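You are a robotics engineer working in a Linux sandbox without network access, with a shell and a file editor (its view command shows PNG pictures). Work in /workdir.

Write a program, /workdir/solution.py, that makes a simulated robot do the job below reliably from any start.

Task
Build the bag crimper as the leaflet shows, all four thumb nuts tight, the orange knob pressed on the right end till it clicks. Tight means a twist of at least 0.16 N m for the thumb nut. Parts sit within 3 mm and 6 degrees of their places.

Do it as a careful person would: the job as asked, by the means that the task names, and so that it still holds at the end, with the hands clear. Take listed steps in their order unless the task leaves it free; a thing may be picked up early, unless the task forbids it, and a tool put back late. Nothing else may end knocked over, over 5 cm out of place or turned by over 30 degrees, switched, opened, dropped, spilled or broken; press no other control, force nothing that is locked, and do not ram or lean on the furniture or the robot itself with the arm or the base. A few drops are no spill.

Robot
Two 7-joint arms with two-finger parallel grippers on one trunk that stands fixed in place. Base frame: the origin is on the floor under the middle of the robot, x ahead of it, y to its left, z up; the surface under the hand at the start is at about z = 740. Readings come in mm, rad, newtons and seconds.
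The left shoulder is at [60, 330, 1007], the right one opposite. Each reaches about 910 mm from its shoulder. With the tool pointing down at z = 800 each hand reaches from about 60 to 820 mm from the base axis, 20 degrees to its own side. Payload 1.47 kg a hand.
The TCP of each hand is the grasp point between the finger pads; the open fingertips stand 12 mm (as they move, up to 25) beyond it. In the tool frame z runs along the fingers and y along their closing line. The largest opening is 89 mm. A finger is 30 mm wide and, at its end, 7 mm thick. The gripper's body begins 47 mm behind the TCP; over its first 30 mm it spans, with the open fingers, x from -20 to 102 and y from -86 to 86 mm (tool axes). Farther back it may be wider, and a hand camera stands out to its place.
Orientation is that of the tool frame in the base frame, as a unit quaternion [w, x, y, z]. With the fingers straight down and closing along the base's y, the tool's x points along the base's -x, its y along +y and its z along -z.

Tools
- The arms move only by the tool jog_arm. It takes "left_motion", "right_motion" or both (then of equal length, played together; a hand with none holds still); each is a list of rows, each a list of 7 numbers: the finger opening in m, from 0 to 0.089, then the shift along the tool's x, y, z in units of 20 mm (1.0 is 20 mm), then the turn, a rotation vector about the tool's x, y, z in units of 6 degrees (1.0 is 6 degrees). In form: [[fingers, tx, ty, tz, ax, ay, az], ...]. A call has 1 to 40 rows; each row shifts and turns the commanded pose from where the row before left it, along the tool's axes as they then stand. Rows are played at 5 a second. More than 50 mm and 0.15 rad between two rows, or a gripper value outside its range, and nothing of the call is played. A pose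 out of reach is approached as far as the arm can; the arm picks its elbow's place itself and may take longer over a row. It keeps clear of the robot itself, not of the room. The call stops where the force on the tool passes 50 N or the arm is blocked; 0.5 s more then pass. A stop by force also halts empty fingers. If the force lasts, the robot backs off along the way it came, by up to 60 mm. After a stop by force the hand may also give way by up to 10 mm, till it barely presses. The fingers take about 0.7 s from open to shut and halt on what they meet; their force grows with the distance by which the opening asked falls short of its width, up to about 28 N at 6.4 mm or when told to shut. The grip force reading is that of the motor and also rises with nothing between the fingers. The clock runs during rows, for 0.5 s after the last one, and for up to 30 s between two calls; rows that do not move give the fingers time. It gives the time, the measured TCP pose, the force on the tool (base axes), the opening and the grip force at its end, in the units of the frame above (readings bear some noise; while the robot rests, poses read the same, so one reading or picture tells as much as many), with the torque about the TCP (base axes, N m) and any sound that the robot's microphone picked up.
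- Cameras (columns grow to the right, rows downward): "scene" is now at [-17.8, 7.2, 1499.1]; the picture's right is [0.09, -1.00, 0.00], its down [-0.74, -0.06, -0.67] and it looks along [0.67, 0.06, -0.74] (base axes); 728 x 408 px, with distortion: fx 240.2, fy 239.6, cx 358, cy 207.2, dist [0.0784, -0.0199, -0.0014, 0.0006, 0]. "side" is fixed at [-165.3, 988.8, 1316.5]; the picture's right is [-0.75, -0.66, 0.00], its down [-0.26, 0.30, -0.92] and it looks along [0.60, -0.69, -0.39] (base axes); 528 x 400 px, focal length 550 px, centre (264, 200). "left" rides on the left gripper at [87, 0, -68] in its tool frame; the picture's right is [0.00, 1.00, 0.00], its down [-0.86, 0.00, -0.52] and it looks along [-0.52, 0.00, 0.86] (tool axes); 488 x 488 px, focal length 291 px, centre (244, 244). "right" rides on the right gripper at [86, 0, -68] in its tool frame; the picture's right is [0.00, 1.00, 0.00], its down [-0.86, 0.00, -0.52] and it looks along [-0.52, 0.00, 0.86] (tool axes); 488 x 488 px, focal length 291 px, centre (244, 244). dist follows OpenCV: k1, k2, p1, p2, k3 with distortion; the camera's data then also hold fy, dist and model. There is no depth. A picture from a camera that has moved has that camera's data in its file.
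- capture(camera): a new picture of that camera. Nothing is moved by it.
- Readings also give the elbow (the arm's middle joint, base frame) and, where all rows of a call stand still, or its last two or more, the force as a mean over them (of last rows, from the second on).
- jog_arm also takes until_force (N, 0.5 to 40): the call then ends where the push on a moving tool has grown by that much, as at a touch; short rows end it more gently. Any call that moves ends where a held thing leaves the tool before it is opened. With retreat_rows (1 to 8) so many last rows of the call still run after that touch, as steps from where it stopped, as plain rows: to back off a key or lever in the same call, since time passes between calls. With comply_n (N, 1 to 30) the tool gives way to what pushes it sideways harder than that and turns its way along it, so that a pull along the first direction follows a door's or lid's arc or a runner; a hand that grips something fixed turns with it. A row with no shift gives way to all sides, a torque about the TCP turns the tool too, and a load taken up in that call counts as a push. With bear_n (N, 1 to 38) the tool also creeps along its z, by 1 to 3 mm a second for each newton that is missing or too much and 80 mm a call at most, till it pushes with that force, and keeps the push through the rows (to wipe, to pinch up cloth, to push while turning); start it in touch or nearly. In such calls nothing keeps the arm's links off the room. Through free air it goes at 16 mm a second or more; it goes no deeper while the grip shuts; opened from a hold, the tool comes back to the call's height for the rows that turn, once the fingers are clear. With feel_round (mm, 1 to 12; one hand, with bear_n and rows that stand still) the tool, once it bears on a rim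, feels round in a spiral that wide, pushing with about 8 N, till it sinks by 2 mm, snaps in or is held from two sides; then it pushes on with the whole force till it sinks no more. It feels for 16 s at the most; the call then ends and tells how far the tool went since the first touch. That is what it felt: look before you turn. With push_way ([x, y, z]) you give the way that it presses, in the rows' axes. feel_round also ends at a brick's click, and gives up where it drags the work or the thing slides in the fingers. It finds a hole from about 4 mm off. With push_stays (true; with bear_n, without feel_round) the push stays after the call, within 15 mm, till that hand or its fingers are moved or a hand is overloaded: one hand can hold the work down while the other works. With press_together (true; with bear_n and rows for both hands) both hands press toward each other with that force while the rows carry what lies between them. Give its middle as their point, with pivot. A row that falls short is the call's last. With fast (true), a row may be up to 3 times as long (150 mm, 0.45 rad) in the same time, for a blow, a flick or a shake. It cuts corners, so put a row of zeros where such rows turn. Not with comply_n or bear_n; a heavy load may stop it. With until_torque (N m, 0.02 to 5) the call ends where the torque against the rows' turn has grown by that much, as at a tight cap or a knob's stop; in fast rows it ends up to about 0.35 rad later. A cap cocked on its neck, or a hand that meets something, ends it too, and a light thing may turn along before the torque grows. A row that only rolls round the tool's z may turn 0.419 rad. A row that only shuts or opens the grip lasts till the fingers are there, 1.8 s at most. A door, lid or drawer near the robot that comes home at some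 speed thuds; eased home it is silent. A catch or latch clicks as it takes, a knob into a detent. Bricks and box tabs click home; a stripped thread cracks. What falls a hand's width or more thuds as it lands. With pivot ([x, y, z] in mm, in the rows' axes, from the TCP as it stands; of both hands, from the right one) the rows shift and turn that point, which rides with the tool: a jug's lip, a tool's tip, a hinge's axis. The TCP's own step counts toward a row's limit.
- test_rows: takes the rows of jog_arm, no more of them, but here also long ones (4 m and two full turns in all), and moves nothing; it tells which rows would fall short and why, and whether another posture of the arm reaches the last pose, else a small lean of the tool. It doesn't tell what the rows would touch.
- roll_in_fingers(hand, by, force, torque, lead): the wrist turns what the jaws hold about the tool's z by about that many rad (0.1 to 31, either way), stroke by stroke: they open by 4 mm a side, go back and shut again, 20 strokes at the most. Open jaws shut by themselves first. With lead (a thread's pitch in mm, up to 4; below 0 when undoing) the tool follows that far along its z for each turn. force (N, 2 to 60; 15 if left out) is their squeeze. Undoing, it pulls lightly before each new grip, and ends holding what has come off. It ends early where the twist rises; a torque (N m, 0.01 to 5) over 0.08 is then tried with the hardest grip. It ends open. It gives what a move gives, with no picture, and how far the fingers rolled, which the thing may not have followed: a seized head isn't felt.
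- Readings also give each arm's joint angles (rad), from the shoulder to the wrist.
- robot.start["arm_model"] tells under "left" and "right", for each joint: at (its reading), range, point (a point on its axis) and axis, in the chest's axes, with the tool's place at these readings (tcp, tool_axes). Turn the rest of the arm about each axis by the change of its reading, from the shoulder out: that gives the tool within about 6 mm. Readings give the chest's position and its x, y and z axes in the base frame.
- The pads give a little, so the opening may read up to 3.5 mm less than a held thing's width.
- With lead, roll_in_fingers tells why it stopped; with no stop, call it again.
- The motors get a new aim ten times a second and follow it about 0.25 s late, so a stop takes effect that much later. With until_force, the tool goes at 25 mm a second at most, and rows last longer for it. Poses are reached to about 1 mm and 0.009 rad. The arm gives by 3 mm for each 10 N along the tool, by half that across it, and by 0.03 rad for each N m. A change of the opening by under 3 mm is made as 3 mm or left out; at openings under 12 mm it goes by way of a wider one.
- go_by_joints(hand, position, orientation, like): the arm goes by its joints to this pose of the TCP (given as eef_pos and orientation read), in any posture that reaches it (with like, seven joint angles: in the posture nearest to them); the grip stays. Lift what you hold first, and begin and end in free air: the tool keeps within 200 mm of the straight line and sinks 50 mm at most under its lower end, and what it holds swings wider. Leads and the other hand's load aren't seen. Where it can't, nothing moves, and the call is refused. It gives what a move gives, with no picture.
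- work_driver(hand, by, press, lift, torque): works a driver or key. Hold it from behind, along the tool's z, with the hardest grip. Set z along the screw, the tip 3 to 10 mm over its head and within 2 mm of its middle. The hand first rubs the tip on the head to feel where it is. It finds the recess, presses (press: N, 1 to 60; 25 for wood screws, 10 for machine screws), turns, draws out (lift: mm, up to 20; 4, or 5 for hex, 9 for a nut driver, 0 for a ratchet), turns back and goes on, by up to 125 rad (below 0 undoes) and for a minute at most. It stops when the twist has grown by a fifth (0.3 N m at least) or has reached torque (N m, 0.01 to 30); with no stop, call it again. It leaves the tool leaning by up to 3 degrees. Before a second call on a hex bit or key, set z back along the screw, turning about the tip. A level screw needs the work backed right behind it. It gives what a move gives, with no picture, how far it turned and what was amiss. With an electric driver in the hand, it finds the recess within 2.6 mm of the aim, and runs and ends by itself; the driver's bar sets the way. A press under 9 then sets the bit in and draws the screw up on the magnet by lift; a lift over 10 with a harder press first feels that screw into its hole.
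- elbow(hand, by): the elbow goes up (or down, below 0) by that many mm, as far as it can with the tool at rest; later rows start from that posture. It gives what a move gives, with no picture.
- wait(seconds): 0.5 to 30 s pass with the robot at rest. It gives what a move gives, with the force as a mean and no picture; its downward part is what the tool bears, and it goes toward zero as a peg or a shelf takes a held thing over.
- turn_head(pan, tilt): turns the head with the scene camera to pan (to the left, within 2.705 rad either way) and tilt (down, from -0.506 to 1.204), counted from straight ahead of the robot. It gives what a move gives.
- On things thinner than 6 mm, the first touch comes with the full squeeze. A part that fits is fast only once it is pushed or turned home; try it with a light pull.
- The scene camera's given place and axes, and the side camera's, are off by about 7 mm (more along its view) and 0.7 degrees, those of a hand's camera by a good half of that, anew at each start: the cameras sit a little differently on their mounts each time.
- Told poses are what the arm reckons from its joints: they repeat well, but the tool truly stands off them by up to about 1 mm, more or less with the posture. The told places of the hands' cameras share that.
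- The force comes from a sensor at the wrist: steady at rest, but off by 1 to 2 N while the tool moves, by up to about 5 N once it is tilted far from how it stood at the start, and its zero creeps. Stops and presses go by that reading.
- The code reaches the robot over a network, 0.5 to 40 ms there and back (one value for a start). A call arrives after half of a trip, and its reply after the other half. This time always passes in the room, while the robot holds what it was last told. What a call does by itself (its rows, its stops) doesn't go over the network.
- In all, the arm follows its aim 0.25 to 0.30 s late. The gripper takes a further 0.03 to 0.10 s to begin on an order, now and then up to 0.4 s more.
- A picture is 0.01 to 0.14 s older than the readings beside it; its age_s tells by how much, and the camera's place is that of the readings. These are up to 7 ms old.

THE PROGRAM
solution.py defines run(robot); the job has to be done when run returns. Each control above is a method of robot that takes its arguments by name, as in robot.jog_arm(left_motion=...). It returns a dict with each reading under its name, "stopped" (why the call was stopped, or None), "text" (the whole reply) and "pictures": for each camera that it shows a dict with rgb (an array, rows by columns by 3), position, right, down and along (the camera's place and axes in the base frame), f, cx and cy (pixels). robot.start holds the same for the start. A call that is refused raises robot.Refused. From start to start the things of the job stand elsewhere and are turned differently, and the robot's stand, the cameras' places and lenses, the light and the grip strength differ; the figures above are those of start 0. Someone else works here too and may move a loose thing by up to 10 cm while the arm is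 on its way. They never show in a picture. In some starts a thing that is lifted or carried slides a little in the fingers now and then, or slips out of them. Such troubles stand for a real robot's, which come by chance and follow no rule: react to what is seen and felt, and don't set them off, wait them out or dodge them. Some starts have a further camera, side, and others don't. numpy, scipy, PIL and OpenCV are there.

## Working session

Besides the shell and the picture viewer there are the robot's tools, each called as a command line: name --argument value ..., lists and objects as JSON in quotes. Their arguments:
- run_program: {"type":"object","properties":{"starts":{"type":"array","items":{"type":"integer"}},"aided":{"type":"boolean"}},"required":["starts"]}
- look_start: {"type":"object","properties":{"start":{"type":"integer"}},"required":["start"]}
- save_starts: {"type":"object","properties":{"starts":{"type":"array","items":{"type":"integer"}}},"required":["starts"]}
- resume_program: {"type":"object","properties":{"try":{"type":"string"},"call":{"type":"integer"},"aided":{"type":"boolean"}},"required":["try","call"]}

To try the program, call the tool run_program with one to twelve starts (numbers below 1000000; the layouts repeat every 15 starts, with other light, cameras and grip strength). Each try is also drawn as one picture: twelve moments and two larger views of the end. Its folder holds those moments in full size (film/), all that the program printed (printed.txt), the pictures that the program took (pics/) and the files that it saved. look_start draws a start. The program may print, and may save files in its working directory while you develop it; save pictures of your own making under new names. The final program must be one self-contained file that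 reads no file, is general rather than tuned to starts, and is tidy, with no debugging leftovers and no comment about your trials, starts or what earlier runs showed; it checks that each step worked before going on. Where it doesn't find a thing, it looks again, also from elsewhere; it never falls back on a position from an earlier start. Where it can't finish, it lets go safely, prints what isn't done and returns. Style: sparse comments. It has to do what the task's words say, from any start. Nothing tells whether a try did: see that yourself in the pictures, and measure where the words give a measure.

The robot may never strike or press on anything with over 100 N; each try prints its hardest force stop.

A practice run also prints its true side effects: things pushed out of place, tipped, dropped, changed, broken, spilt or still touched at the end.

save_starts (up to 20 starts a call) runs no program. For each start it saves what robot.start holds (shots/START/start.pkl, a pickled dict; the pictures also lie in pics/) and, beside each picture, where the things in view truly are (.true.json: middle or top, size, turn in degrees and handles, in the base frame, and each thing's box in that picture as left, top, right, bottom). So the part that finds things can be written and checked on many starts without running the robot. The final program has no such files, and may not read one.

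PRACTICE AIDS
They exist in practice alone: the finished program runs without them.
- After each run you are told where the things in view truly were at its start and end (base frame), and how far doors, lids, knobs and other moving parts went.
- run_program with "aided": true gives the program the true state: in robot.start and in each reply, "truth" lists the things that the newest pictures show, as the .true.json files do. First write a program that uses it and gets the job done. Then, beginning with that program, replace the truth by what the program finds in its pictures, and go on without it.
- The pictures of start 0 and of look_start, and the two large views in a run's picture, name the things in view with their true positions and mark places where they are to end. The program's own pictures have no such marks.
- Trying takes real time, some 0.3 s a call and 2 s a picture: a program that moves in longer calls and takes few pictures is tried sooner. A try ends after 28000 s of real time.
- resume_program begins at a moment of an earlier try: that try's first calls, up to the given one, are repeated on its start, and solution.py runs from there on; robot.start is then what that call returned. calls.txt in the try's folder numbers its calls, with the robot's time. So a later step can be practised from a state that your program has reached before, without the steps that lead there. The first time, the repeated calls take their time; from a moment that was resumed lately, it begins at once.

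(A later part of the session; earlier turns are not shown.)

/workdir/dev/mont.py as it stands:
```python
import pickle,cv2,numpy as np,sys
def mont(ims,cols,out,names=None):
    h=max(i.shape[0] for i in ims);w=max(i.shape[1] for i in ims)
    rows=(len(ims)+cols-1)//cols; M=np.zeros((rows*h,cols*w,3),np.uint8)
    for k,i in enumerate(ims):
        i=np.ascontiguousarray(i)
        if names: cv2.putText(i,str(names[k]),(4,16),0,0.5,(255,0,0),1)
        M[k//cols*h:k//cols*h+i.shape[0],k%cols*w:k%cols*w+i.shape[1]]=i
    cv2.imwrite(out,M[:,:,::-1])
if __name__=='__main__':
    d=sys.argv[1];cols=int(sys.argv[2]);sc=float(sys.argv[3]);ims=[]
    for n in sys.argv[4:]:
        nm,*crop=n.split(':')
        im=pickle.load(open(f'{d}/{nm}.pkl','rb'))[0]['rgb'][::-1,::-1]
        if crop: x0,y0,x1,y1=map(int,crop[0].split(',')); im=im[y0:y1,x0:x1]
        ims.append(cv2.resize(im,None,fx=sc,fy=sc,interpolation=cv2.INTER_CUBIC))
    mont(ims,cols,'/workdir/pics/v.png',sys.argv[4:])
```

```bash
cd /workdir && sed -n 346,680p src/s5_job.py
```

```text
        plans = []
        for i in np.argsort(cost)[:300]:
            hit = [t for t, points in zip(things, outlines) if swept(courses[i], points).min() < 14]
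            plans.append((cost[i] + sum(500 if t in self.fixed or t in self.stuck else 45 for t in hit), i, hit))
        _, i, hit = min(plans)
        self.course = courses[i]
        print(' pulls', studs[:, i].tolist(), ways[:, i].round().tolist(), 'end', courses[i, -1].round(2), [t.kind.name for t in hit if t in self.loose], len(hit))  #DEV
        return studs[0, i], ways[0, i], [t for t in hit if t in self.loose]

    def pull(self, stud, way):
        point = self.base.pose @ shift(*stud, STUD_TOP - 13)
        for tilt, arm, yaw in itertools.product((0, 20, 35, 50), self.arms[::1 if point[1, 3] > 0 else -1], (0, 40, -40)):
            d = point[:3, 3] - arm.shoulder
            tool = pinch(point[:3, 3], np.degrees(np.arctan2(d[1], d[0])) + yaw, tilt, 8, TABLE)
            if self.hand_fits(tool, 30, 3) and self.reaches(arm, tool, 30) and self.reaches(arm, shift(*way) @ tool, 30):
                break
        else:
            raise Trouble('the base is out of reach')
        self.travel(arm, raised(tool, 30))
        before = self.base.pose
        self.check_base(arm.look())
        if norm((self.base.pose - before)[:3, 3]) > 10:
            return
        tool = frame(apply(self.base.pose, (*stud, 0)) - apply(before, (*stud, 0))) @ tool
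        arm.move(shift(z=30) @ tool, opening=30)
        if arm.move(tool, 5, until_force=8):
            raise Trouble('the fingers met something at a stud')
        arm.grip(0)
        arm.move(shift(*way) @ tool, 8)
        print('   pulled', arm.name, tilt, arm.force, arm.torque, arm.opening, (arm.aim - arm.pose)[:3, 3].round(1))  #DEV
        arm.move(arm.pose)
        self.let_go(arm, 22)
        x, y, angle = self.course[7]
        self.set_base(shift(x, y, TABLE) @ turn('z', np.degrees(angle)))
        self.check_base(arm.look())
        print('   base', self.base.at.round(), round(heading(self.base.pose)), 'expected', round(x), round(y), round(np.degrees(angle)))  #DEV

    def check_base(self, view):
        """Measures where the base stands, if enough of it shows."""
        kind, best = Assembly(self.placed), NO_MATCH
        others = [t for t in self.things(self.base) if t not in self.placed.values()]
        others += [Thing(hand_shape(arm.opening)[0], arm.pose) for arm in self.arms if arm.busy]
        if len(view.outline(kind, self.base.pose, others)[0]) < 50:
            print('   base hidden')  #DEV
            return
        for dx, dy, yaw in [(0, 0, 0), *itertools.product((0, -16, 16), (0, -16, 16), (0, -9, 9))]:
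            guess = frame((*self.base.at[:2], TABLE)) @ turn('z', heading(self.base.pose) + yaw) @ shift(dx, dy)
            first = best is NO_MATCH
            radii = (6, 4, 2.5, 1.5, 1.5) if first else (16, 10, 6, 4, 2.5, 1.5, 1.5)
            best = best_of([fit(kind, guess, [view], BASE_PLAY, radii, others), best])
            if best.share > (0.62 if first else SURE):
                break
        print('   base fit', round(best.share, 2), best.count, best.pose[:3, 3].round(1), rotation_between(turn('z', heading(best.pose)), best.pose)[:2].round(2), round(heading(best.pose), 2))  #DEV
        SHOW(self, view)  #DEV
        if best.share < 0.5:
            self.base_lost = True
            raise Trouble('the base is not where it was')
        self.set_base(best.pose)

    def bring_base(self):
        for _ in range(20):
            if off_bench(self.base_state(), self.arms, 18)[0] == 0:
                self.course = np.zeros((0, 3))
                return
            stud, way, in_the_way = self.plan_pulls()
            if in_the_way:
                self.shift_aside(in_the_way)
            else:
                self.pull(stud, way)
        raise Trouble('the base could not be brought within reach')

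    # ---- assembling

    def seating(self, arm, slot, load):
        """How the held part is to lie in its slot and how far short of it to let go, or None."""
        options = [(self.base.pose @ slot.held @ A @ inv(load.pose), A) for A in symmetries(slot.kind)]
        options = [(tool, A) for tool, A in options if slant(tool) < slot.tilt + 7 and abs(tool[2, 1]) < 0.17]
        for drop in slot.drops:
            for tool, A in sorted(options, key=lambda o: awkwardness(arm, o[0]) + slant(o[0]) / 4):
                if self.hand_fits(shift(z=drop) @ tool, load.width + 5, 1.5) and self.reaches(arm, tool, load.width, load):
                    return A, drop
        return None

    def fetch(self, slot):
        """Gets a part into a hand that can put it in this slot."""
        for _ in range(6):
            things = self.candidates(slot.kind)
            take = next((t for t in self.takes(things) if slant(t.tool) < slot.tilt + 1 and t.possible()
                         and self.seating(t.arm, slot, t.load)), None)
            if take is None:
                self.shift_aside(things)
            elif self.take(take):
                return take.arm
        raise Trouble(f'the {slot.kind.name} could not be picked up')

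    def hover(self, arm, slot, out):
        """Brings the held part to `out` from its slot. Gives the tool's pose with the part home, and the drop."""
        load, seating = arm.load, self.seating(arm, slot, arm.load)
        if seating is None:
            raise Trouble(f'the {slot} cannot be reached')

        def before():
            return self.base.pose @ out @ slot.held @ seating[0] @ inv(load.pose)
        self.travel(arm, raised(before(), load.width, load))
        self.check_base(self.check_load(arm))
        for _ in range(3):
            arm.move(arm.adjusted(before()))
            self.check_base(self.check_load(arm))
            print('   off', (before() - arm.pose)[:3, 3].round(1), rotation_between(arm.pose, before()).round(1), 'drop', seating[1])  #DEV
            if norm((before() - arm.pose)[:3, 3]) < 4:
                return before(), seating[1]
        raise Trouble(f'the {slot} could not be lined up')

    def insert(self, arm, slot):
        above, drop = self.hover(arm, slot, shift(z=slot.depth + 8))
        seat, goal = above[2, 3] - slot.depth - 8, drop or -3

        def height():
            return arm.pose[2, 3] - seat
        aim = arm.adjusted(above)
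        stopped = arm.move(shift(z=max(goal - slot.depth, -21) - 8) @ aim, 2, via=aim, until_force=5)
        for _ in range(4):
            if height() < drop + 3.5 and (stopped or height() < goal + 1.5):
                print('   down', arm.force, round(height(), 1))  #DEV
                return
            if stopped:
                print('   caught at', round(height(), 1), 'of', slot.depth)  #DEV
                stopped = arm.play(arm.still(2), bear_n=8, feel_round=4) or height() < drop + 3.5
                print('   felt', (arm.pose - above)[:2, 3].round(1), round(height(), 1), arm.force, SAY(arm))  #DEV
            elif height() > drop + 12:
                stopped = arm.move(shift(z=drop + 5 - height()) @ arm.aim, 5, until_force=8)
            if not stopped:
                stopped = arm.move(shift(z=goal - height()) @ arm.aim, 2 if height() < 20 else 5, until_force=4)
        raise Trouble(f'the {slot} did not go in')

    def lay_in(self, arm, slot):
        """Lays a roller in its grooves, midway between the bearings so that the next ones pass its ends."""
        self.insert(arm, slot)
        for _ in range(3):
            self.check_base(self.check_load(arm))
            off = (inv(self.base.pose) @ arm.pose @ arm.load.pose)[0, 3]
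            print('   roller off', round(off, 1))  #DEV
            if abs(off) < 0.9:
                return
            aim = frame(self.base.pose[:3, 0] * -off) @ arm.aim
            arm.move(aim, 2, via=shift(z=3) @ aim, until_force=4)

    def screw_on(self, arm, slot):
        above, _ = self.hover(arm, slot, shift(z=slot.depth + 8))
        aim = arm.adjusted(above)
        arm.move(aim, 4)
        pivot = [*arm.load.at[:2], 0]
        arm.play(arm.rolls(arm.roll_left() - 2 * ROLL, 0.41), pivot=pivot)
        goal = shift(z=above[2, 3] - 14 - arm.pose[2, 3]) @ arm.aim
        arm.move(goal, 2, until_force=4)
        print('   on stud', (arm.pose - above)[:3, 3].round(1), arm.force, pivot)  #DEV
        if not 6 < above[2, 3] - arm.pose[2, 3] < 13.5:
            raise Trouble(f'the {slot} did not come to rest on its stud')
        arm.load = None
        self.run_down(arm, pivot)

    def run_down(self, arm, pivot):
        """Turns the nut in the fingers stroke by stroke till it is tight."""
        turned, idle = 0, arm.torque[2]
        while turned < 52:
            if arm.roll_left() < 1.5:
                idle = self.wind_back(arm, pivot)
            before = arm.roll_left()
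            stopped = arm.play(arm.rolls(before, 0.41 if turned < 25 else 0.2, PITCH), pivot=pivot, until_torque=0.1)
            turned += max(before - arm.roll_left(), 0.5)
            print('   turned', round(turned, 1), arm.pose[:3, 3].round(1), arm.opening, arm.force, arm.torque, bool(stopped))  #DEV
            if stopped and self.tighten(arm, pivot, idle):
                return
        raise Trouble('the nut does not get tight')

    def wind_back(self, arm, pivot):
        """Takes a new grip on the nut at the start of a stroke. Gives the twist that reads with no load."""
        arm.asked = 2 * NUT.half[0] + 8
        arm.play(arm.still(1) + arm.rolls(arm.roll_left() - 2 * ROLL, 0.41), pivot=pivot)
        idle = arm.torque[2]
        arm.grip(0)
        if abs(arm.opening - 2 * NUT.half[0]) > 3:
            raise Trouble('the nut is not between the pads')
        return idle

    def tighten(self, arm, pivot, idle):
        if arm.roll_left() < 1.2:
            idle = self.wind_back(arm, pivot)
        twists = [0]
        while len(twists) < 11 and (len(twists) < 4 or max(twists) > 0.08):
            arm.play(arm.rolls(0.12, 0.05), pivot=pivot)
            twists.append(arm.torque[2] - idle)
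            print('   twist', round(twists[-1], 2), round(idle, 2), 'heard' in arm.text and SAY(arm))  #DEV
            if min(twists[-2:]) > TIGHT:
                return True
        return False

    def hold_down(self, arm):
        """Takes hold of the bridge, so that the base stays put."""
        bridge = next(t for t in self.placed.values() if t.kind is BRIDGE)
        for _, tool, width in sorted(grips(bridge), key=lambda g: g[0]):
            away = (tool[:3, 0] @ self.base.pose[:3, 0]) < -0.5
            if away and self.hand_fits(tool, width + 14, 2) and self.reaches(arm, tool, width):
                break
        else:
            raise Trouble('the base cannot be held')
        self.travel(arm, raised(tool, width))
        on_base = inv(self.base.pose) @ tool
        self.check_base(arm.look())
        tool = self.base.pose @ on_base
        arm.move(shift(z=30) @ tool, opening=width + 14)
        if arm.move(tool, 5, until_force=8) and arm.pose[2, 3] > tool[2, 3] + 4:
            raise Trouble('the fingers met something at the bridge')
        arm.grip(0)
        arm.busy = True

    def press_on(self, arm, slot):
        self.hold_down(self.other(arm))
        before, _ = self.hover(arm, slot, shift(x=slot.depth + 12))
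        inward = -self.base.pose[:3, 0]
        aim = arm.adjusted(before)
        arm.move(frame(inward * 32) @ aim, 2, via=aim, until_force=5)
        print('   touch', (arm.pose - before)[:3, 3].round(1), arm.force, SAY(arm))  #DEV
        arm.play(arm.still(2), bear_n=30, feel_round=3, push_way=(inward @ arm.aim[:3, :3]).tolist())
        print('   pressed', (arm.pose - before)[:3, 3].round(1), arm.force, SAY(arm))  #DEV
        self.check_load(arm)
        arm.load = None
        arm.grip(60)
        arm.move(frame(inward * -20) @ arm.aim)

    def release(self, arm):
        arm.busy = False
        self.let_go(arm, 5)

    def clear_base(self, slot):
        """Takes stray parts off the base, unless one has come to rest in this slot."""
        for _ in range(6):
            strays = [t for t in self.loose if swept(self.base_state(), footprint(t)).min() == 0]
            for thing in strays:
                if thing.kind is slot.kind not in (NUT, KNOB) and slot.holds(inv(self.base.pose) @ thing.pose):
                    self.loose.remove(thing)
                    self.placed[slot] = thing
                    return
            if not strays:
                return
            self.shift_aside(strays)
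        raise Trouble('the base could not be cleared')

    def verify(self, slot, view):
        self.check_base(view)
        match = self.along_slot(slot, view)
        print('   seated', round(match.share, 2), match.count, match.count and (inv(self.base.pose) @ match.pose - slot.pose)[:3, 3].round(1))  #DEV
        if match.share > LIKELY:
            pose = long_end_ahead(match.pose, [view]) if slot.kind is DRIVE else match.pose
            if not slot.holds(inv(self.base.pose) @ pose):
                del self.placed[slot]
                self.loose.append(Thing(slot.kind, pose))
                raise Trouble(f'the {slot} does not sit right')

    def install(self, slot):
        print('SLOT', slot)  #DEV
        self.slot = slot
        self.clear_base(slot)
        if slot in self.placed:
            return
        self.bring_base()
        arm = self.fetch(slot)
        way = {DRIVE: self.lay_in, PINK: self.lay_in, NUT: self.screw_on, KNOB: self.press_on}.get(slot.kind, self.insert)
        way(arm, slot)
        for hand in (arm, self.other(arm)):
            if hand is arm or hand.busy:
                self.release(hand)
        self.placed[slot] = Thing(slot.kind, self.base.pose @ slot.pose)
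        view = arm.look()
        if slot.kind in (NUT, KNOB): m = self.along_slot(slot, view); print('   seated', m[1:], m.count and (inv(self.base.pose) @ m.pose - slot.pose)[:3, 3].round(1)); return  #DEV
        self.verify(slot, view)

    def recover(self):
        """Frees both hands and finds what may have moved or fallen."""
        self.tumbled |= {kind for kind in KINDS if self.missing(kind) > 0}
        for arm in sorted(self.arms, key=lambda arm: arm.busy):
            if arm.load:
                self.rise(arm)
            elif arm.busy or norm((arm.aim - self.home(arm))[:3, 3]) > 20:
                self.release(arm)
                arm.grip(OPEN)
                self.notice([arm.look()])
        if self.base_lost:
            self.find_base()
        for arm in self.arms:
            if arm.load:
                self.set_down(arm)

    def persist(self, step, *arguments):
        """Runs a step, and again after tidying up as often as it goes wrong, within limits."""
        for failures in range(12):
            try:
                if failures:
                    self.recover()
                return step(*arguments)
            except Trouble as trouble:
                print(trouble)
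        raise Trouble('giving up')

    def build(self):
        self.get_to_know()
        for slot in SLOTS:
            self.persist(self.install, slot)
        for arm in self.arms:
            self.park(arm)


class Take:
    def __init__(self, job, arm, thing, cost, tool, width):
        self.job, self.arm, self.thing, self.tool, self.width = job, arm, thing, tool, width
        self.cost = cost + awkwardness(arm, tool)
        self.load = Thing(thing.kind, inv(tool) @ thing.pose, width)

    def possible(self):
        return (self.job.opening_for(self.tool, self.width) is not None
                and self.job.reaches(self.arm, self.tool, self.width, self.load))


def run(robot):
    job = Job(robot)
    try:
        job.build()
    except Trouble as trouble:
        print('Not done:', trouble)
```

```bash
cd /workdir && cat src/s2_vision.py; cat dev/hook.py; cat dev/x6.py; cat dev/x7.py; cat dev/env.py; nproc; free -g
```

```text
# ---------------------------------------------------------------- seeing

HUES = {'teal': (175, 22, 0.28), 'blue': (221, 20, 0.22), 'pink': (343, 13, 0.3), 'red': (5, 9, 0.5),
        'orange': (21, 7, 0.58), 'wood': (30, 6, 0.38), 'gold': (47, 12, 0.5)}
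SURE, LIKELY = 0.8, 0.68
ON_TABLE = (30, 30, 0.05, 0.02, 0.02, 20)
BASE_PLAY = (30, 30, 1, 0.2, 0.2, 20)
AS_TAKEN = (1.2, 0.2, 1.2, 0.1, 1, 0.3)
SLID = (10, 0.2, 10, 0.1, 10, 0.3)


class Match(namedtuple('Match', 'pose share count')):
    """A fitted pose, the share of its edge points that the pictures bear out, and their number."""

    @property
    def weight(self):
        return self.count * (self.share - 0.55) if self.share > 0.55 else self.share - 1


NO_MATCH = Match(None, 0, 0)


class View:
    """A picture of a hand's camera. `hiders` are the things that ride with that hand."""

    def __init__(self, picture, opening, mount):
        self.image = picture['rgb'].astype(np.float32)
        self.f, self.centre = picture['f'], np.array([picture['cx'], picture['cy']]) - 0.5
        axes = Rotation.from_matrix(np.c_[picture['right'], picture['down'], picture['along']]).as_matrix()
        self.tool = frame(picture['position'], axes) @ inv(MOUNT)
        self.hiders = [Thing(hand_shape(opening)[0], self.tool)]
        self.place(self.tool @ mount)
        self.masks, self.slope_maps, self.finger_margin = None, {}, 2.5

    def place(self, pose):
        self.pose, self.back, self.eye = pose, inv(pose), pose[:3, 3]

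    def project(self, points):
        P = apply(self.back, points)
        return P[..., :2] / np.maximum(P[..., 2:], 1) * self.f + self.centre

    def on_level(self, pixels, z):
        rays = np.c_[(np.atleast_2d(pixels) - self.centre) / self.f, np.ones(len(np.atleast_2d(pixels)))]
        rays = rays @ self.pose[:3, :3].T
        return self.eye + rays * (z - self.eye[2]) / np.minimum(rays[:, 2:], -1e-3)

    def sees(self, points, others=()):
        seen = (np.abs(self.project(points) - self.centre) < self.centre - 6).all(1)
        for thing in (*self.hiders, *others):
            ways = points[seen] - self.eye
            if (norm(np.cross(ways, thing.at - self.eye), axis=1) < (thing.kind.reach + 3) * norm(ways, axis=1)).any():
                seen[seen] = ~thing.hides(points[seen], self.eye, self.finger_margin if thing is self.hiders[0] else 1)
        return seen

    def outline(self, shape, pose, others=()):
        """The visible edge points of a shape, their pixels, and the edges' normals in the picture."""
        points, tangents = shape.outline(apply(inv(pose), self.eye))
        points, tangents = apply(pose, points), tangents @ pose[:3, :3].T
        seen = self.sees(points, others)
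        points, pixels = points[seen], self.project(points[seen])
        along = self.project(points + 0.1 * tangents[seen]) - pixels
        return points, pixels, along[:, ::-1] * (1, -1) / (norm(along, axis=1)[:, None] + 1e-9)

    def search(self, pixels, normals, radius):
        """How far along each normal the likeliest edge lies, and its contrast."""
        steps = np.arange(-radius - 1.5, radius + 1.6, 0.5)
        grid = (pixels[:, None, None] + steps[:, None, None] * normals[:, None, None]
                + np.array([[-1], [0], [1]]) * (normals[:, ::-1] * (1, -1))[:, None, None])
        grid = grid.reshape(len(pixels), -1, 2).astype(np.float32)
        c = cv2.remap(self.image, grid, None, cv2.INTER_CUBIC).reshape(len(pixels), -1, 3, 3).mean(2)
        slope = norm(c[:, 4:] + c[:, 3:-1] - c[:, :-4] - c[:, 1:-3], axis=2) / 3
        steps, inner = steps[3:-3], slope[:, 1:-1]
        merit = ((inner >= slope[:, :-2]) & (inner > slope[:, 2:])) * np.sqrt(inner) * np.exp(-0.8 * (steps / radius) ** 2)
        best = merit.argmax(1)
        a, b, c = (slope[np.arange(len(pixels)), best + i] for i in range(3))
        found = merit.max(1) > 0
        return steps[best] + found * 0.25 * (a - c) / np.minimum(a - 2 * b + c, -1e-6), found * b

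    def mask(self, colour):
        if self.masks is None:
            pixels = self.image[::4, ::4].reshape(-1, 3)
            table = np.median(pixels[pixels.sum(1) >= np.percentile(pixels.sum(1), 65)], 0)
            smooth = cv2.GaussianBlur(self.image, (0, 0), 0.8) / table * np.float32([1, 0.92, 0.8])
            h, s, v = cv2.split(cv2.cvtColor(smooth.astype(np.float32), cv2.COLOR_RGB2HSV))
            masks = {name: (np.abs(wrap(h - hue)) < width) & (s > least) & (v > 0.12)
                     for name, (hue, width, least) in HUES.items()}
            masks['table'] = (np.abs(h - 36) < 16) & (s < 0.36) & (v > 0.68)
            masks['black'] = (v < 0.48) & (s < 0.36)
            rough = cv2.morphologyEx(v, cv2.MORPH_GRADIENT, np.ones((5, 5))) > 0.14
            clear = cv2.dilate(np.uint8(s > 0.42), np.ones((7, 7))) == 0
            masks['steel'] = (s < 0.42) & (cv2.morphologyEx(np.uint8(rough & clear), cv2.MORPH_CLOSE, np.ones((15, 15))) > 0)
            free = 1 - self.cover(self.hiders, 13)
            self.masks = {name: np.float32(m) * free for name, m in masks.items()}
        return self.masks[colour]

    def cover(self, things, grow):
        covered = np.zeros(self.image.shape[:2], np.uint8)
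        for thing in things:
            for solid in thing.kind.body:
                corners = self.project(apply(thing.pose, solid.corners)).clip(-9999, 9999)
                cv2.fillConvexPoly(covered, cv2.convexHull(np.int32(corners)), 1)
        return cv2.dilate(covered, np.ones((grow, grow)))

    def slopes(self, level):
        """Edge strength in eight directions, on the picture shrunk `level` times."""
        if level not in self.slope_maps:
            small = cv2.resize(self.image, None, fx=1 / level, fy=1 / level, interpolation=cv2.INTER_AREA)
            gx, gy = (cv2.Sobel(small, -1, *d) / 8 for d in ((1, 0), (0, 1)))
            whole = np.sqrt((gx ** 2 + gy ** 2).sum(2)) + 1e-3
            maps = [(norm(gx * np.cos(a) + gy * np.sin(a), axis=2) / whole) ** 4 * whole / (whole + 8)
                    for a in np.arange(8, dtype=np.float32) * np.float32(np.pi / 8)]
            self.slope_maps[level] = np.array([cv2.GaussianBlur(m, (0, 0), 0.9) for m in maps])
        return self.slope_maps[level]

    def coloured(self, kind, pose, others=(), colour=None):
        """For each visible bit of a part at this pose, whether the picture has the part's colour there."""
        points = apply(pose, kind.skin * 0.95)
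        x, y = np.int32(np.round(self.project(points[self.sees(points, others)]))).T
        return self.mask(colour or kind.colour)[y, x]


def fit(shape, pose, views, sigma, radii=(4, 2.5, 1.5, 1.5), others=(), axes=None):
    """Moves a pose till the shape's edges lie on those in the pictures; `sigma` is its freedom along `axes`."""
    axes = frame(pose[:3, 3]) if axes is None else axes
    local, x, prior = inv(axes) @ pose, np.zeros(6), np.diag(1 / np.square(sigma))
    for radius in radii:
        rows, moved = [], axes @ shift(*x[:3])
        for view in views:
            points, pixels, normals = view.outline(shape, pose, others)
            if len(points):
                offsets, contrast = view.search(pixels, normals, radius)
                pull = np.c_[normals * view.f, -(normals * (pixels - view.centre)).sum(1)]
                pull = pull / apply(view.back, points)[:, 2:] @ view.back[:3, :3] @ axes[:3, :3]
                rows.append(np.c_[pull, np.radians(np.cross(apply(inv(moved), points), pull)), offsets, contrast])
        if not rows:
            return Match(pose, 0, 0)
        rows = np.vstack(rows)
        J, offsets, weights, step = rows[:, :6], rows[:, 6], np.clip((rows[:, 7] - 3) / 20, 0, 1), np.zeros(6)
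        for width in np.geomspace(radius, max(0.4, radius / 4), 6):
            W = J.T * weights / (1 + ((offsets - J @ step) / width) ** 2) ** 2
            step = np.linalg.solve(W @ J + prior, W @ offsets - prior @ x)
        x += step
        pose = axes @ nudge(x) @ local
    found = (np.abs(offsets - J @ step) < 0.9) & (rows[:, 7] > 4)
    return Match(pose, found.mean(), len(found))


class FingerEdges:
    """The sharp edges of the open fingers, and the way from each into the finger."""
    LINES = [((-11, 44.35, 11), (11, 44.35, 11), (0, 0, -1)), ((-14.4, 44.35, 8), (-14.4, 44.35, -21), (1, 0, 0)),
             ((15.6, 47.3, 10.25), (15.6, 50.3, 10.25), (0, 0, -1)), ((15.6, 51.43, 10), (15.6, 51.43, 0), (0, -1, 0)),
             ((9.6, 56.81, -1), (9.6, 56.92, -17), (0, -1, 0)), ((-11.4, 47.3, -30.43), (-11.4, 50.3, -30.43), (0, 0, 1))]

    def __init__(self):
        rows = [np.array([p, np.subtract(b, a) / norm(np.subtract(b, a)), inward]) * (1, side, 1)
                for a, b, inward in self.LINES for side in (-1, 1)
                for p in np.linspace(a, b, 3 + int(norm(np.subtract(b, a)) / 2))]
        self.points, self.tangents, self.inward = np.swapaxes(rows, 0, 1)

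    def outline(self, eye):
        return self.points, self.tangents


def calibrate(views):
    """Where a hand's camera truly sits, from pictures that show its open fingers."""
    edges, views = FingerEdges(), [copy.copy(view) for view in views]
    shifts = np.array(list(itertools.product(range(-9, 10), range(-9, 10), range(-18, 19)))) @ MOUNT[:3, :3].T
    for view in views:
        view.place(MOUNT)
        view.hiders = []
    light = cv2.GaussianBlur(np.log(np.max([v.image.mean(2) for v in views], 0) + 20), (0, 0), 1)
    outer, inner = (cv2.remap(light, np.float32(views[0].project(edges.points + side * edges.inward + shifts[:, None])),
                              None, cv2.INTER_LINEAR, borderMode=cv2.BORDER_REPLICATE) for side in (-1.2, 1.2))
    pose = frame(shifts[(outer - inner).clip(-1, 0.7).sum(1).argmax()])
    pose = fit(edges, pose, views, (9, 9, 9, 0.1, 0.1, 0.1), (4, 3, 2, 1.5, 1.5), axes=pose @ MOUNT).pose
    return inv(pose) @ MOUNT


def guesses(kind, view, pixel, rests, floor):
    """The best rough poses of a part lying near this pixel."""
    size = kind.reach * view.f / norm(view.on_level(pixel, floor)[0] - view.eye)
    level = max(1, round(size / 36))
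    window = int(size / level * 0.85) + 4
    colour = cv2.resize(view.mask(kind.colour), None, fx=1 / level, fy=1 / level, interpolation=cv2.INTER_AREA)
    maps = np.concatenate([view.slopes(level), colour[None] * (0.1 if kind.colour == 'steel' else 0.3)])
    patches = np.lib.stride_tricks.sliding_window_view(
        np.pad(maps, ((0, 0), (window, window), (window, window))), (2 * window + 1,) * 2, (1, 2))
    skin, found = kind.skin[::len(kind.skin) // 50 + 1], []
    for rest in rests:
        z, ranked = floor + rest[2, 3], []
        spot = frame((*view.on_level(pixel, z)[0, :2], floor))
        for yaw in kind.headings(rest, 8):
            pose = spot @ turn('z', yaw) @ rest
            _, pixels, normals = view.outline(kind, pose)
            if len(pixels) < 25:
                continue
            every = len(pixels) // 150 + 1
            bins = np.int32(np.round(np.arctan2(normals[:, 1], normals[:, 0]) * 8 / np.pi)) % 8
            score = 0
            for layer, at in ((bins[::every], pixels[::every]), (8, view.project(apply(pose, skin)))):
                x, y = np.int32((at + 0.5) / level).clip(0, len(colour) - 1).T
                score = score + patches[layer, y, x].mean(0)
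            best = np.array(np.unravel_index(score.argmax(), score.shape))[::-1] - window
            ranked.append((score.max(), frame(view.on_level(pixel + best * level, z)[0], pose[:3, :3])))
        found += sorted(ranked, key=lambda r: -r[0])[:3]
    return [pose for _, pose in found], level


def judge(kind, pose, view, others, sigma=ON_TABLE, radii=(5, 3, 2, 1.5)):
    """Fits a part to one picture; the match counts only if enough of the part shows, in its colour."""
    match = fit(kind, pose, [view], sigma, radii, others)
    colour = view.coloured(kind, match.pose, others)
    shows = match.count >= max(25, kind.reach) and len(colour) > 0.2 * len(kind.skin)
    return match if shows and colour.mean() > (0.12 if match.share > 0.88 else 0.3) else Match(match.pose, 0, 0)


def best_of(matches):
    return max(matches, key=lambda match: match.weight, default=NO_MATCH)


def refit(kind, pose, view, others):
    """The best match near a pose. Flutes, highlights and shadows can trap a single fit."""
    best = judge(kind, pose, view, others)
    across = [shift(y=y) @ turn('z', yaw) for y in range(-12, 13, 3) for yaw in (-2, 2)]
    along = [shift(x) @ T for x in range(-24, 25, 6) for T in HALF_TURNS]
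    for moves in (across, along) if kind in ROLLERS or best.share < SURE else ():
        spot = frame(best.pose[:3, 3]) @ turn('z', heading(best.pose))
        best = best_of([best, *(judge(kind, spot @ T @ inv(spot) @ best.pose, view, others) for T in moves)])
    return best


def locate(kind, view, pixel, rests, others, floor):
    poses, level = guesses(kind, view, np.array(pixel), rests, floor)
    best = best_of(judge(kind, pose, view, others, radii=(2.5 * level + 1, 1.5 * level + 1, 2, 1.5)) for pose in poses)
    return refit(kind, best.pose, view, others) if kind in ROLLERS and best.share > 0.55 else best


def long_end_ahead(pose, views):
    """The pose of the long axle roller, turned end for end if the pictures show its long end behind."""
    ahead, behind = (fit(LONG_END, pose @ T, views, (1, 0.3, 0.3, 0.1, 0.1, 0.1), (2.5, 1.5)) for T in HALF_TURNS)
    print('   long end', round(ahead.share, 2), ahead.count, round(behind.share, 2), behind.count)  #DEV
    return pose @ HALF_TURNS[int((behind.share - 0.45) * behind.count > (ahead.share - 0.45) * ahead.count)]


def detect(kind, views, known, rests, within, wanted, floor=TABLE):
    """The parts of a kind that lie `within` some points' hull, besides the known things.

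    Doubtful ones count only as far as they make up the number wanted."""
    found, doubtful, border = [], [], cv2.convexHull(np.float32(within[:, :2]))

    def is_new(pose):
        return (cv2.pointPolygonTest(border, pose[:2, 3].tolist(), True) > 5
                and all(t.distance(pose[None, :3, 3])[0] > 3 for t in known + found))
    for view in views:
        sigma = min(kind.reach, 50) * 0.45 * view.f / (view.eye[2] - floor)
        area = cv2.convexHull(np.int32(view.project(within[apply(view.back, within)[:, 2] > 60])))
        mask = view.mask(kind.colour) * cv2.fillConvexPoly(np.zeros(view.image.shape[:2], np.uint8), area, 1)
        for _ in range(14):
            mask *= 1 - view.cover(known + found, 9)
            _, peak, _, pixel = cv2.minMaxLoc(cv2.GaussianBlur(mask, (0, 0), sigma))
            if peak < 0.25:
                break
            cv2.circle(mask, pixel, int(2.2 * sigma), 0, -1)
            if norm(view.on_level(pixel, floor)[0] - view.eye) < 600:
                match = locate(kind, view, pixel, rests, known + found, floor)
                if match.share > SURE and is_new(match.pose):
                    found.append(Thing(kind, match.pose))
                    print('   found', kind.name, match.pose[:3, 3].round(), round(heading(match.pose)), match.pose[2, :3].round(), round(match.share, 2))  #DEV
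                doubtful.append(match)
    for match in sorted(doubtful, key=lambda match: -match.share):
        if len(found) < wanted and match.share > LIKELY and is_new(match.pose):
            found.append(Thing(kind, match.pose))
            print('   maybe', kind.name, match.pose[:3, 3].round(), round(heading(match.pose)), match.pose[2, :3].round(), round(match.share, 2))  #DEV
    return found


def table_edge(views, start, outward):
    """The place on a way outward where a long straight edge crosses it at the table's height."""
    outward = np.array(outward, float)
    for point in start + np.outer(np.arange(0, 900, 5), outward):
        line, steps = point + np.outer(np.arange(-250, 251, 20), np.cross(outward, (0, 0, 1))), []
        for view in views:
            seen = line[view.sees(line - 12 * outward) & view.sees(line + 12 * outward)]
            a, b = (view.image[tuple(np.int32(view.project(seen + side * outward)).T[::-1])] for side in (-12, 12))
            steps += list(norm(a - b, axis=1) / norm(a + b + 1, axis=1))
        if len(steps) < 8 or np.percentile(steps, 25) > 0.12:
            break
    return point + 10 * outward


def find_leaflet(a, b):
    """A block round the upright sheet that two pictures from nearby places show."""
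    (keys_a, marks_a), (keys_b, marks_b) = (cv2.SIFT_create().detectAndCompute(np.uint8(v.image), None) for v in (a, b))
    pairs = [m for m, n in cv2.BFMatcher().knnMatch(marks_a, marks_b, 2) if m.distance < 0.85 * n.distance]
    pa, pb = np.array([keys_a[m.queryIdx].pt for m in pairs]), np.array([keys_b[m.trainIdx].pt for m in pairs])
    points = cv2.triangulatePoints(a.back[:3], b.back[:3], ((pa - a.centre) / a.f).T, ((pb - b.centre) / b.f).T)
    points = (points[:3] / points[3]).T
    points = points[(norm(a.project(points) - pa, axis=1) < 1.5) & (points[:, 2] > TABLE + 25)
                    & (norm(points - a.eye, axis=1) < 800)]
    best, random = [], np.random.default_rng(0)
    for _ in range(300 if len(points) > 30 else 0):
        p, q, r = random.choice(points, 3, replace=False)
        normal = np.cross(q - p, r - p)
        if abs(normal[2]) < 0.6 * norm(normal):
            best = max(best, points[np.abs((points - p) @ normal) < 5 * norm(normal)], key=len)
    if len(best) < 30:
        return None
    normal = np.linalg.svd(best - best.mean(0))[2][2]
    normal *= np.sign(normal @ (best[0] - a.eye))
    across = np.cross((0, 0, 1), normal) / norm(normal[:2])
    pose = frame(best.mean(0), np.c_[normal, across, np.cross(normal, across)])
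    side, foot = apply(inv(pose), best)[:, 1], (TABLE - pose[2, 3]) / pose[2, 2]
    side = max((side[(side >= start) & (side < start + 406)] for start in side), key=len)
    right, left = min(side.min() - 16, side.max() - 400), max(side.max() + 16, side.min() + 400)
    print('leaflet', len(best), pose[:3, 3].round(), normal.round(2), round(right), round(left))  #DEV
    return Thing(Shape([span(-4, 200, right, left, foot - 5, foot + 400)]), pose)


# ================= dev only
import pickle as _pk, time as _time, os as _os, traceback as _tb
np.set_printoptions(suppress=True, linewidth=200)
_SHOWN = []
def SHOW(job, view):
    pass
class _End(BaseException): pass
class _Rec:
    def __init__(s, robot, replay=(), live=True):
        s.r = robot; s.replay = list(replay); s.live = live; s.n = 0; s.t = 0
        s.start = s.replay[0][2] if s.replay else robot.start
        s.Refused = robot.Refused
        s.f = open('log.pkl' if live else _os.devnull, 'wb'); _pk.dump(('start', {}, s.start), s.f)
    def __getattr__(s, name):
        def call(**kw):
            s.n += 1
            if s.n < len(s.replay):
                nm, _, r = s.replay[s.n]
                if nm != name: print('REPLAY DIVERGED at', s.n, nm, name); raise _End()
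            elif not s.live: print('REPLAY END; next', name); raise _End()
            else:
                try: r = getattr(s.r, name)(**kw)
                except s.Refused as e: r = 'refused: ' + str(e)
            _pk.dump((name, kw, r), s.f); s.f.flush()
            if isinstance(r, str): raise s.Refused(r)
            s.t = r.get('t', s.t)
            return r
        return call
_print = print
_R = None
_OUT = None
def print(*a, **k): _print(f'[{_R.n}]' if _R else '', *a, **k, file=_OUT, flush=True)
_run = run
def run(robot, replay=(), live=True):
    global _R, _OUT
    if live: _OUT = open('dev.txt', 'w')
    if RESUME and live:
        replay = []
        with open(RESUME[0] + '/log.pkl', 'rb') as f:
            for _ in range(RESUME[1] + 1): replay.append(_pk.load(f))
    _R = _Rec(robot, replay, live); t0 = _time.time(); c0 = _time.process_time()
    try: _run(_R)
    except _End: pass
    except Exception: print(_tb.format_exc()[-1200:])
    print('END sim', _R.t, 'real', round(_time.time() - t0), 'cpu', round(_time.process_time() - c0))
    if live: _print(''.join(l[:110].rstrip() + '\n' for l in open('dev.txt').readlines()[-3:]))
def SAY(arm):
    return ' | '.join(l for l in arm.text.splitlines() if not l.startswith(('left_', 'right_', 'chest', 'head')) and 'joints allow' not in l)[:400]
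SLOTS[:]=[s for s in SLOTS if s.kind is not NUT or s.pose[0,3]>0 and s.pose[1,3]>0]
SLOTS[:]=[s for s in SLOTS if s.kind is not NUT or s.pose[0,3]>0 and s.pose[1,3]>0]
def screw_on(self, arm, slot):
    import time
    above, _ = self.hover(arm, slot, shift(z=slot.depth + 8))
    aim = arm.adjusted(above)
    arm.move(shift(z=-14) @ aim, 2, via=aim, until_force=4)
    arm.load = None
    def rep(tag, t0, stopped):
        print(tag, 'real', round(time.time() - t0), 't', _R.t, (arm.pose - above)[:3, 3].round(1), 'q7', arm.q[6], 'open', arm.opening, arm.force, arm.torque, (stopped or '')[30:80], 'sound' in arm.text and arm.text[arm.text.index('sound'):][:50])
    def nut():
        r = arm.robot.capture(camera=arm.name)
        print('   truth', [(t['name'], t.get('centre'), t.get('yaw')) for t in r.get('truth', []) if t['name'] in ('thumb nut',)][:3])
    t0 = time.time(); rep('start', t0, None); nut()
    def rolls(opening, angle, step=0.41):
        n = int(np.ceil(abs(angle) / step))
        return [[opening / 1000, 0, 0, (angle > 0) * angle / 6.283 * PITCH / 20 / n, 0, 0, np.degrees(angle) / 6 / n]] * n
    sign = np.sign(arm.forward(arm.q)[2][6] @ arm.pose[:3, 2]); total = 0
    for i in range(12):
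        t0 = time.time(); q = arm.q[6]
        s = arm.play(rolls(0, 2.75 - sign * arm.q[6], 0.41 if total < 28 else 0.15), until_torque=0.1)
        total += abs(arm.q[6] - q); rep(f'turn {total:.2f}', t0, s); nut()
        if s: break
        s = arm.play([[0.035] + [0] * 6] + rolls(35, -5.5) + [[0] * 7])
    for i in range(8):
        t0 = time.time()
        s = arm.play(rolls(0, 0.08, 0.02) + [[0] * 7] * 2); rep('tighten', t0, s); nut()
    s = arm.play([[0.035] + [0] * 6] * 3); rep('open', t0, s); nut()
    raise _End()
Job.screw_on = screw_on
import sys,time; sys.path[:0]=['/workdir','/workdir/dev']
import build, logs
from mont import mont
exec(compile(build.source(),'sol','exec'))
import pickle,glob
def data(pat):
    return [d for f in sorted(glob.glob(f'/workdir/data/{pat}.pkl')) for d in pickle.load(open(f,'rb'))]
def view_of(d): return View(d['pic'],max(d['opening'],10),d['mount'])
KIND={k.name:k for k in KINDS}
def draw(view,things,k=1,box=None,gamma=1,others=()):
    im=cv2.resize(np.uint8(255*(view.image/255)**gamma),None,fx=k,fy=k,interpolation=cv2.INTER_CUBIC)
    for t in things:
        for u in view.outline(t.kind,t.pose,[o for o in [*things,*others] if o is not t])[1]:
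            x,y=np.int32(np.round((u+.5)*k-.5)); im[y:y+2,x:x+2]=(0,255,0)
    if box: x0,y0,x1,y1=[int(v*k) for v in box]; im=im[y0:y1,x0:x1]
    return im
def drawfit(view,kind,pose,k=3,box=None,gamma=1,others=()):
    im=draw(view,[],k,None,gamma)
    _,px,nm=view.outline(kind,pose,others); off,con=view.search(px,nm,1.5)
    for u,o,c in zip(px,off,con):
        x,y=np.int32(np.round((u+.5)*k-.5)); im[y:y+2,x:x+2]=(0,255,0) if abs(o)<.9 and c>4 else (255,0,0) if c>4 else (0,80,255)
    if box: x0,y0,x1,y1=[int(v*k) for v in box]; im=im[y0:y1,x0:x1]
    return im
2
               total        used        free      shared  buff/cache   available
Mem:               3           0           2           0           1           3
Swap:              0           0           0
```

```bash
cd /workdir && tail -40 runs/016_start1/dev.txt | cut -c1-220; echo; grep -n -i -A12 "SLOT knob" runs/014_start5/dev.txt | cut -c1-260 | tail -30
```

```text
[324]    base fit 0.91 739 [529.6  15.3 739. ] [-0.03 -0.08] -73.17
[324]    off [1.3 0.2 0.3] [0.4 0.2 0. ] drop 0
[325]    stop stopped in row 8 (left hand): the force on the tool changed by as much [-0.5  0.7  0.4] [-0.3  0.4 -4.5]
[325] start real 0 t 569.5 [ 0.6 -0.3 -9.4] q7 0.126 open 27.5 [-0.5  0.7  0.4] [-0.1  -0.03 -0.04]  False
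[326]    truth [('thumb nut', [603.0, -52.0, 886.0], -68.0)]
[327] turn 2.71 real 20 t 598.4 [ -0.   -0.  -10.1] q7 -2.58 open 27.3 [-0.3 -0.1  0. ] [-0.13 -0.08 -0.03]  False
[328]    truth [('thumb nut', [603.0, -52.0, 886.0], 126.0)]
[330] turn 7.75 real 43 t 606.3 [  0.3  -0.  -11.5] q7 -2.436 open 27.5 [-0.5  0.6  0.8] [-0.14 -0.01 -0.03]  False
[331]    truth [('thumb nut', [603.0, -52.0, 884.0], -180.0)]
[333] turn 12.90 real 53 t 614.3 [ -0.1  -0.  -13.1] q7 -2.421 open 27.3 [-4.   0.8  0.5] [-0.13 -0.04  0.01]  False
[334]    truth [('thumb nut', [603.0, -52.0, 883.0], -136.0)]
[336] turn 18.09 real 60 t 622.4 [ -0.   -0.  -14.9] q7 -2.44 open 27.9 [-3.7  1.3  1. ] [-0.14  0.03  0.  ]  False
[337]    truth [('thumb nut', [603.0, -52.0, 882.0], -91.0)]
[339] turn 23.27 real 60 t 631.5 [  0.7  -0.2 -15.9] q7 -2.423 open 27.3 [-1.   0.7  0.7] [-0.18 -0.06 -0.02]  False
[340]    truth [('thumb nut', [603.0, -52.0, 881.0], -47.0)]
[342] turn 28.45 real 52 t 640.7 [ -0.1  -0.2 -17.2] q7 -2.424 open 27.9 [-0.7  1.5  2.9] [-0.19 -0.09 -0.05]  False
[343]    truth [('thumb nut', [603.0, -52.0, 880.0], -2.0)]
[345] turn 33.60 real 127 t 653.2 [ -0.3  -0.2 -18.2] q7 -2.41 open 27.3 [-0.8  0.2  0.6] [-0.14 -0.06 -0.02]  False
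[346]    truth [('thumb nut', [603.0, -52.0, 879.0], 42.0)]
[348] turn 35.11 real 52 t 660.8 [  0.2   0.1 -18.5] q7 1.237 open 27.9 [0.  0.9 0.2] [-0.11  0.03 -0.17]  the torque grew by the amount asked; the commande False
[349]    truth [('thumb nut', [603.0, -52.0, 879.0], -48.0)]
[350] tighten real 40 t 662.5 [  0.2   0.1 -18.5] q7 1.176 open 27.5 [-1.   0.8  0.8] [-0.14 -0.09  0.12]  False
[351]    truth [('thumb nut', [603.0, -52.0, 879.0], -50.0)]
[352] tighten real 33 t 664.3 [  0.2   0.1 -18.6] q7 1.098 open 27.5 [0.4 0.4 0.1] [-0.06  0.02  0.04]  False
[353]    truth [('thumb nut', [603.0, -52.0, 879.0], -50.0)]
[354] tighten real 38 t 666.1 [  0.4   0.2 -18.7] q7 1.026 open 27.3 [-0.3  0.6  0.6] [-0.13 -0.09  0.14]  False
[355]    truth [('thumb nut', [603.0, -52.0, 879.0], -51.0)]
[356] tighten real 42 t 667.9 [  0.5   0.1 -18.6] q7 0.953 open 26.8 [-0.2  0.4  0. ] [-0.06 -0.02  0.18]  False
[357]    truth [('thumb nut', [603.0, -52.0, 879.0], -54.0)]
[358] tighten real 41 t 669.7 [  0.5   0.1 -18.7] q7 0.876 open 26.8 [-0.6  0.9  0.4] [-0.14 -0.08  0.2 ]  False
[359]    truth [('thumb nut', [603.0, -52.0, 879.0], -58.0)]
[360] tighten real 46 t 671.5 [  0.7   0.1 -18.7] q7 0.806 open 27.3 [-0.3  0.6  0.5] [-0.13 -0.07  0.24]  False
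[361]    truth [('thumb nut', [603.0, -52.0, 879.0], -62.0)]
[362] tighten real 38 t 673.2 [  0.9   0.1 -18.5] q7 0.728 open 27.3 [-0.7  0.8  0.5] [-0.15 -0.09  0.27]  False
[363]    truth [('thumb nut', [603.0, -52.0, 879.0], -66.0)]
[364] tighten real 35 t 675.0 [  0.8   0.1 -18.5] q7 0.656 open 27.3 [ 1.9 -0.5  0.3] [-0.13 -0.12  0.37]  False
[365]    truth [('thumb nut', [603.0, -52.0, 879.0], -67.0)]
[366] open real 48 t 676.4 [  0.8  -0.  -18.5] q7 0.648 open 35.2 [-0.4  0.9  0.2] [-0.12 -0.05 -0.02]  False
[367]    truth [('thumb nut', [603.0, -52.0, 879.0], -67.0)]
[367] END sim 676.4 real 1335 cpu 28

279:[360] SLOT knob at 120, 22
280-[363]  take right knob [ 535. -318.  752.] slant 30 open 64.4 load [ 6.5 -0.  19. ]
281-[370]    base fit 0.81 622 [495.8 -56.6 739.4] [0.23 0.15] -111.89
282-[375]    load 0.7 0.7 change [-1.6  0.  -1. ] [ 0.  -1.1 -0. ] open 41.6
283-[375]    base fit 0.61 521 [491.5 -69.7 740.1] [-0.05 -0.01] -111.72
284-[377]    load 0.69 0.69 change [-0.3  0.   0.2] [-0.  -0.2  0. ] open 41.6
285-[377]    base fit 0.83 536 [497.2 -56.9 741.7] [ 0.18 -0.15] -111.76
286-[377]    off [ 6.  13.   1.4] [ 0.2 -0.1 -0.1] drop 0
287-[379]    load 0.72 0.72 change [ 0. -0.  0.] [-0.  -0.2  0. ] open 41.6
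288-[379]    base fit 0.84 468 [497.  -56.5 741.5] [ 0.19 -0.12] -111.77
289-[379]    off [-0.4  0.4 -0.9] [ 0.4 -0.2 -0. ] drop 0
290-[380]    stop stopped in row 17 (right hand): the force on the tool changed by as mu [-0.6  0.2  0.3] [ 1.4  5.2 -0.4]
291-[380]    touch [10.1 24.3  0.2] [-0.6  0.2  0.3] t: 952.7 | stopped in row 17 (right hand): the force on the tool changed by as much as was asked; the commanded pose now lies on the row's line, as far along as the tool got
```

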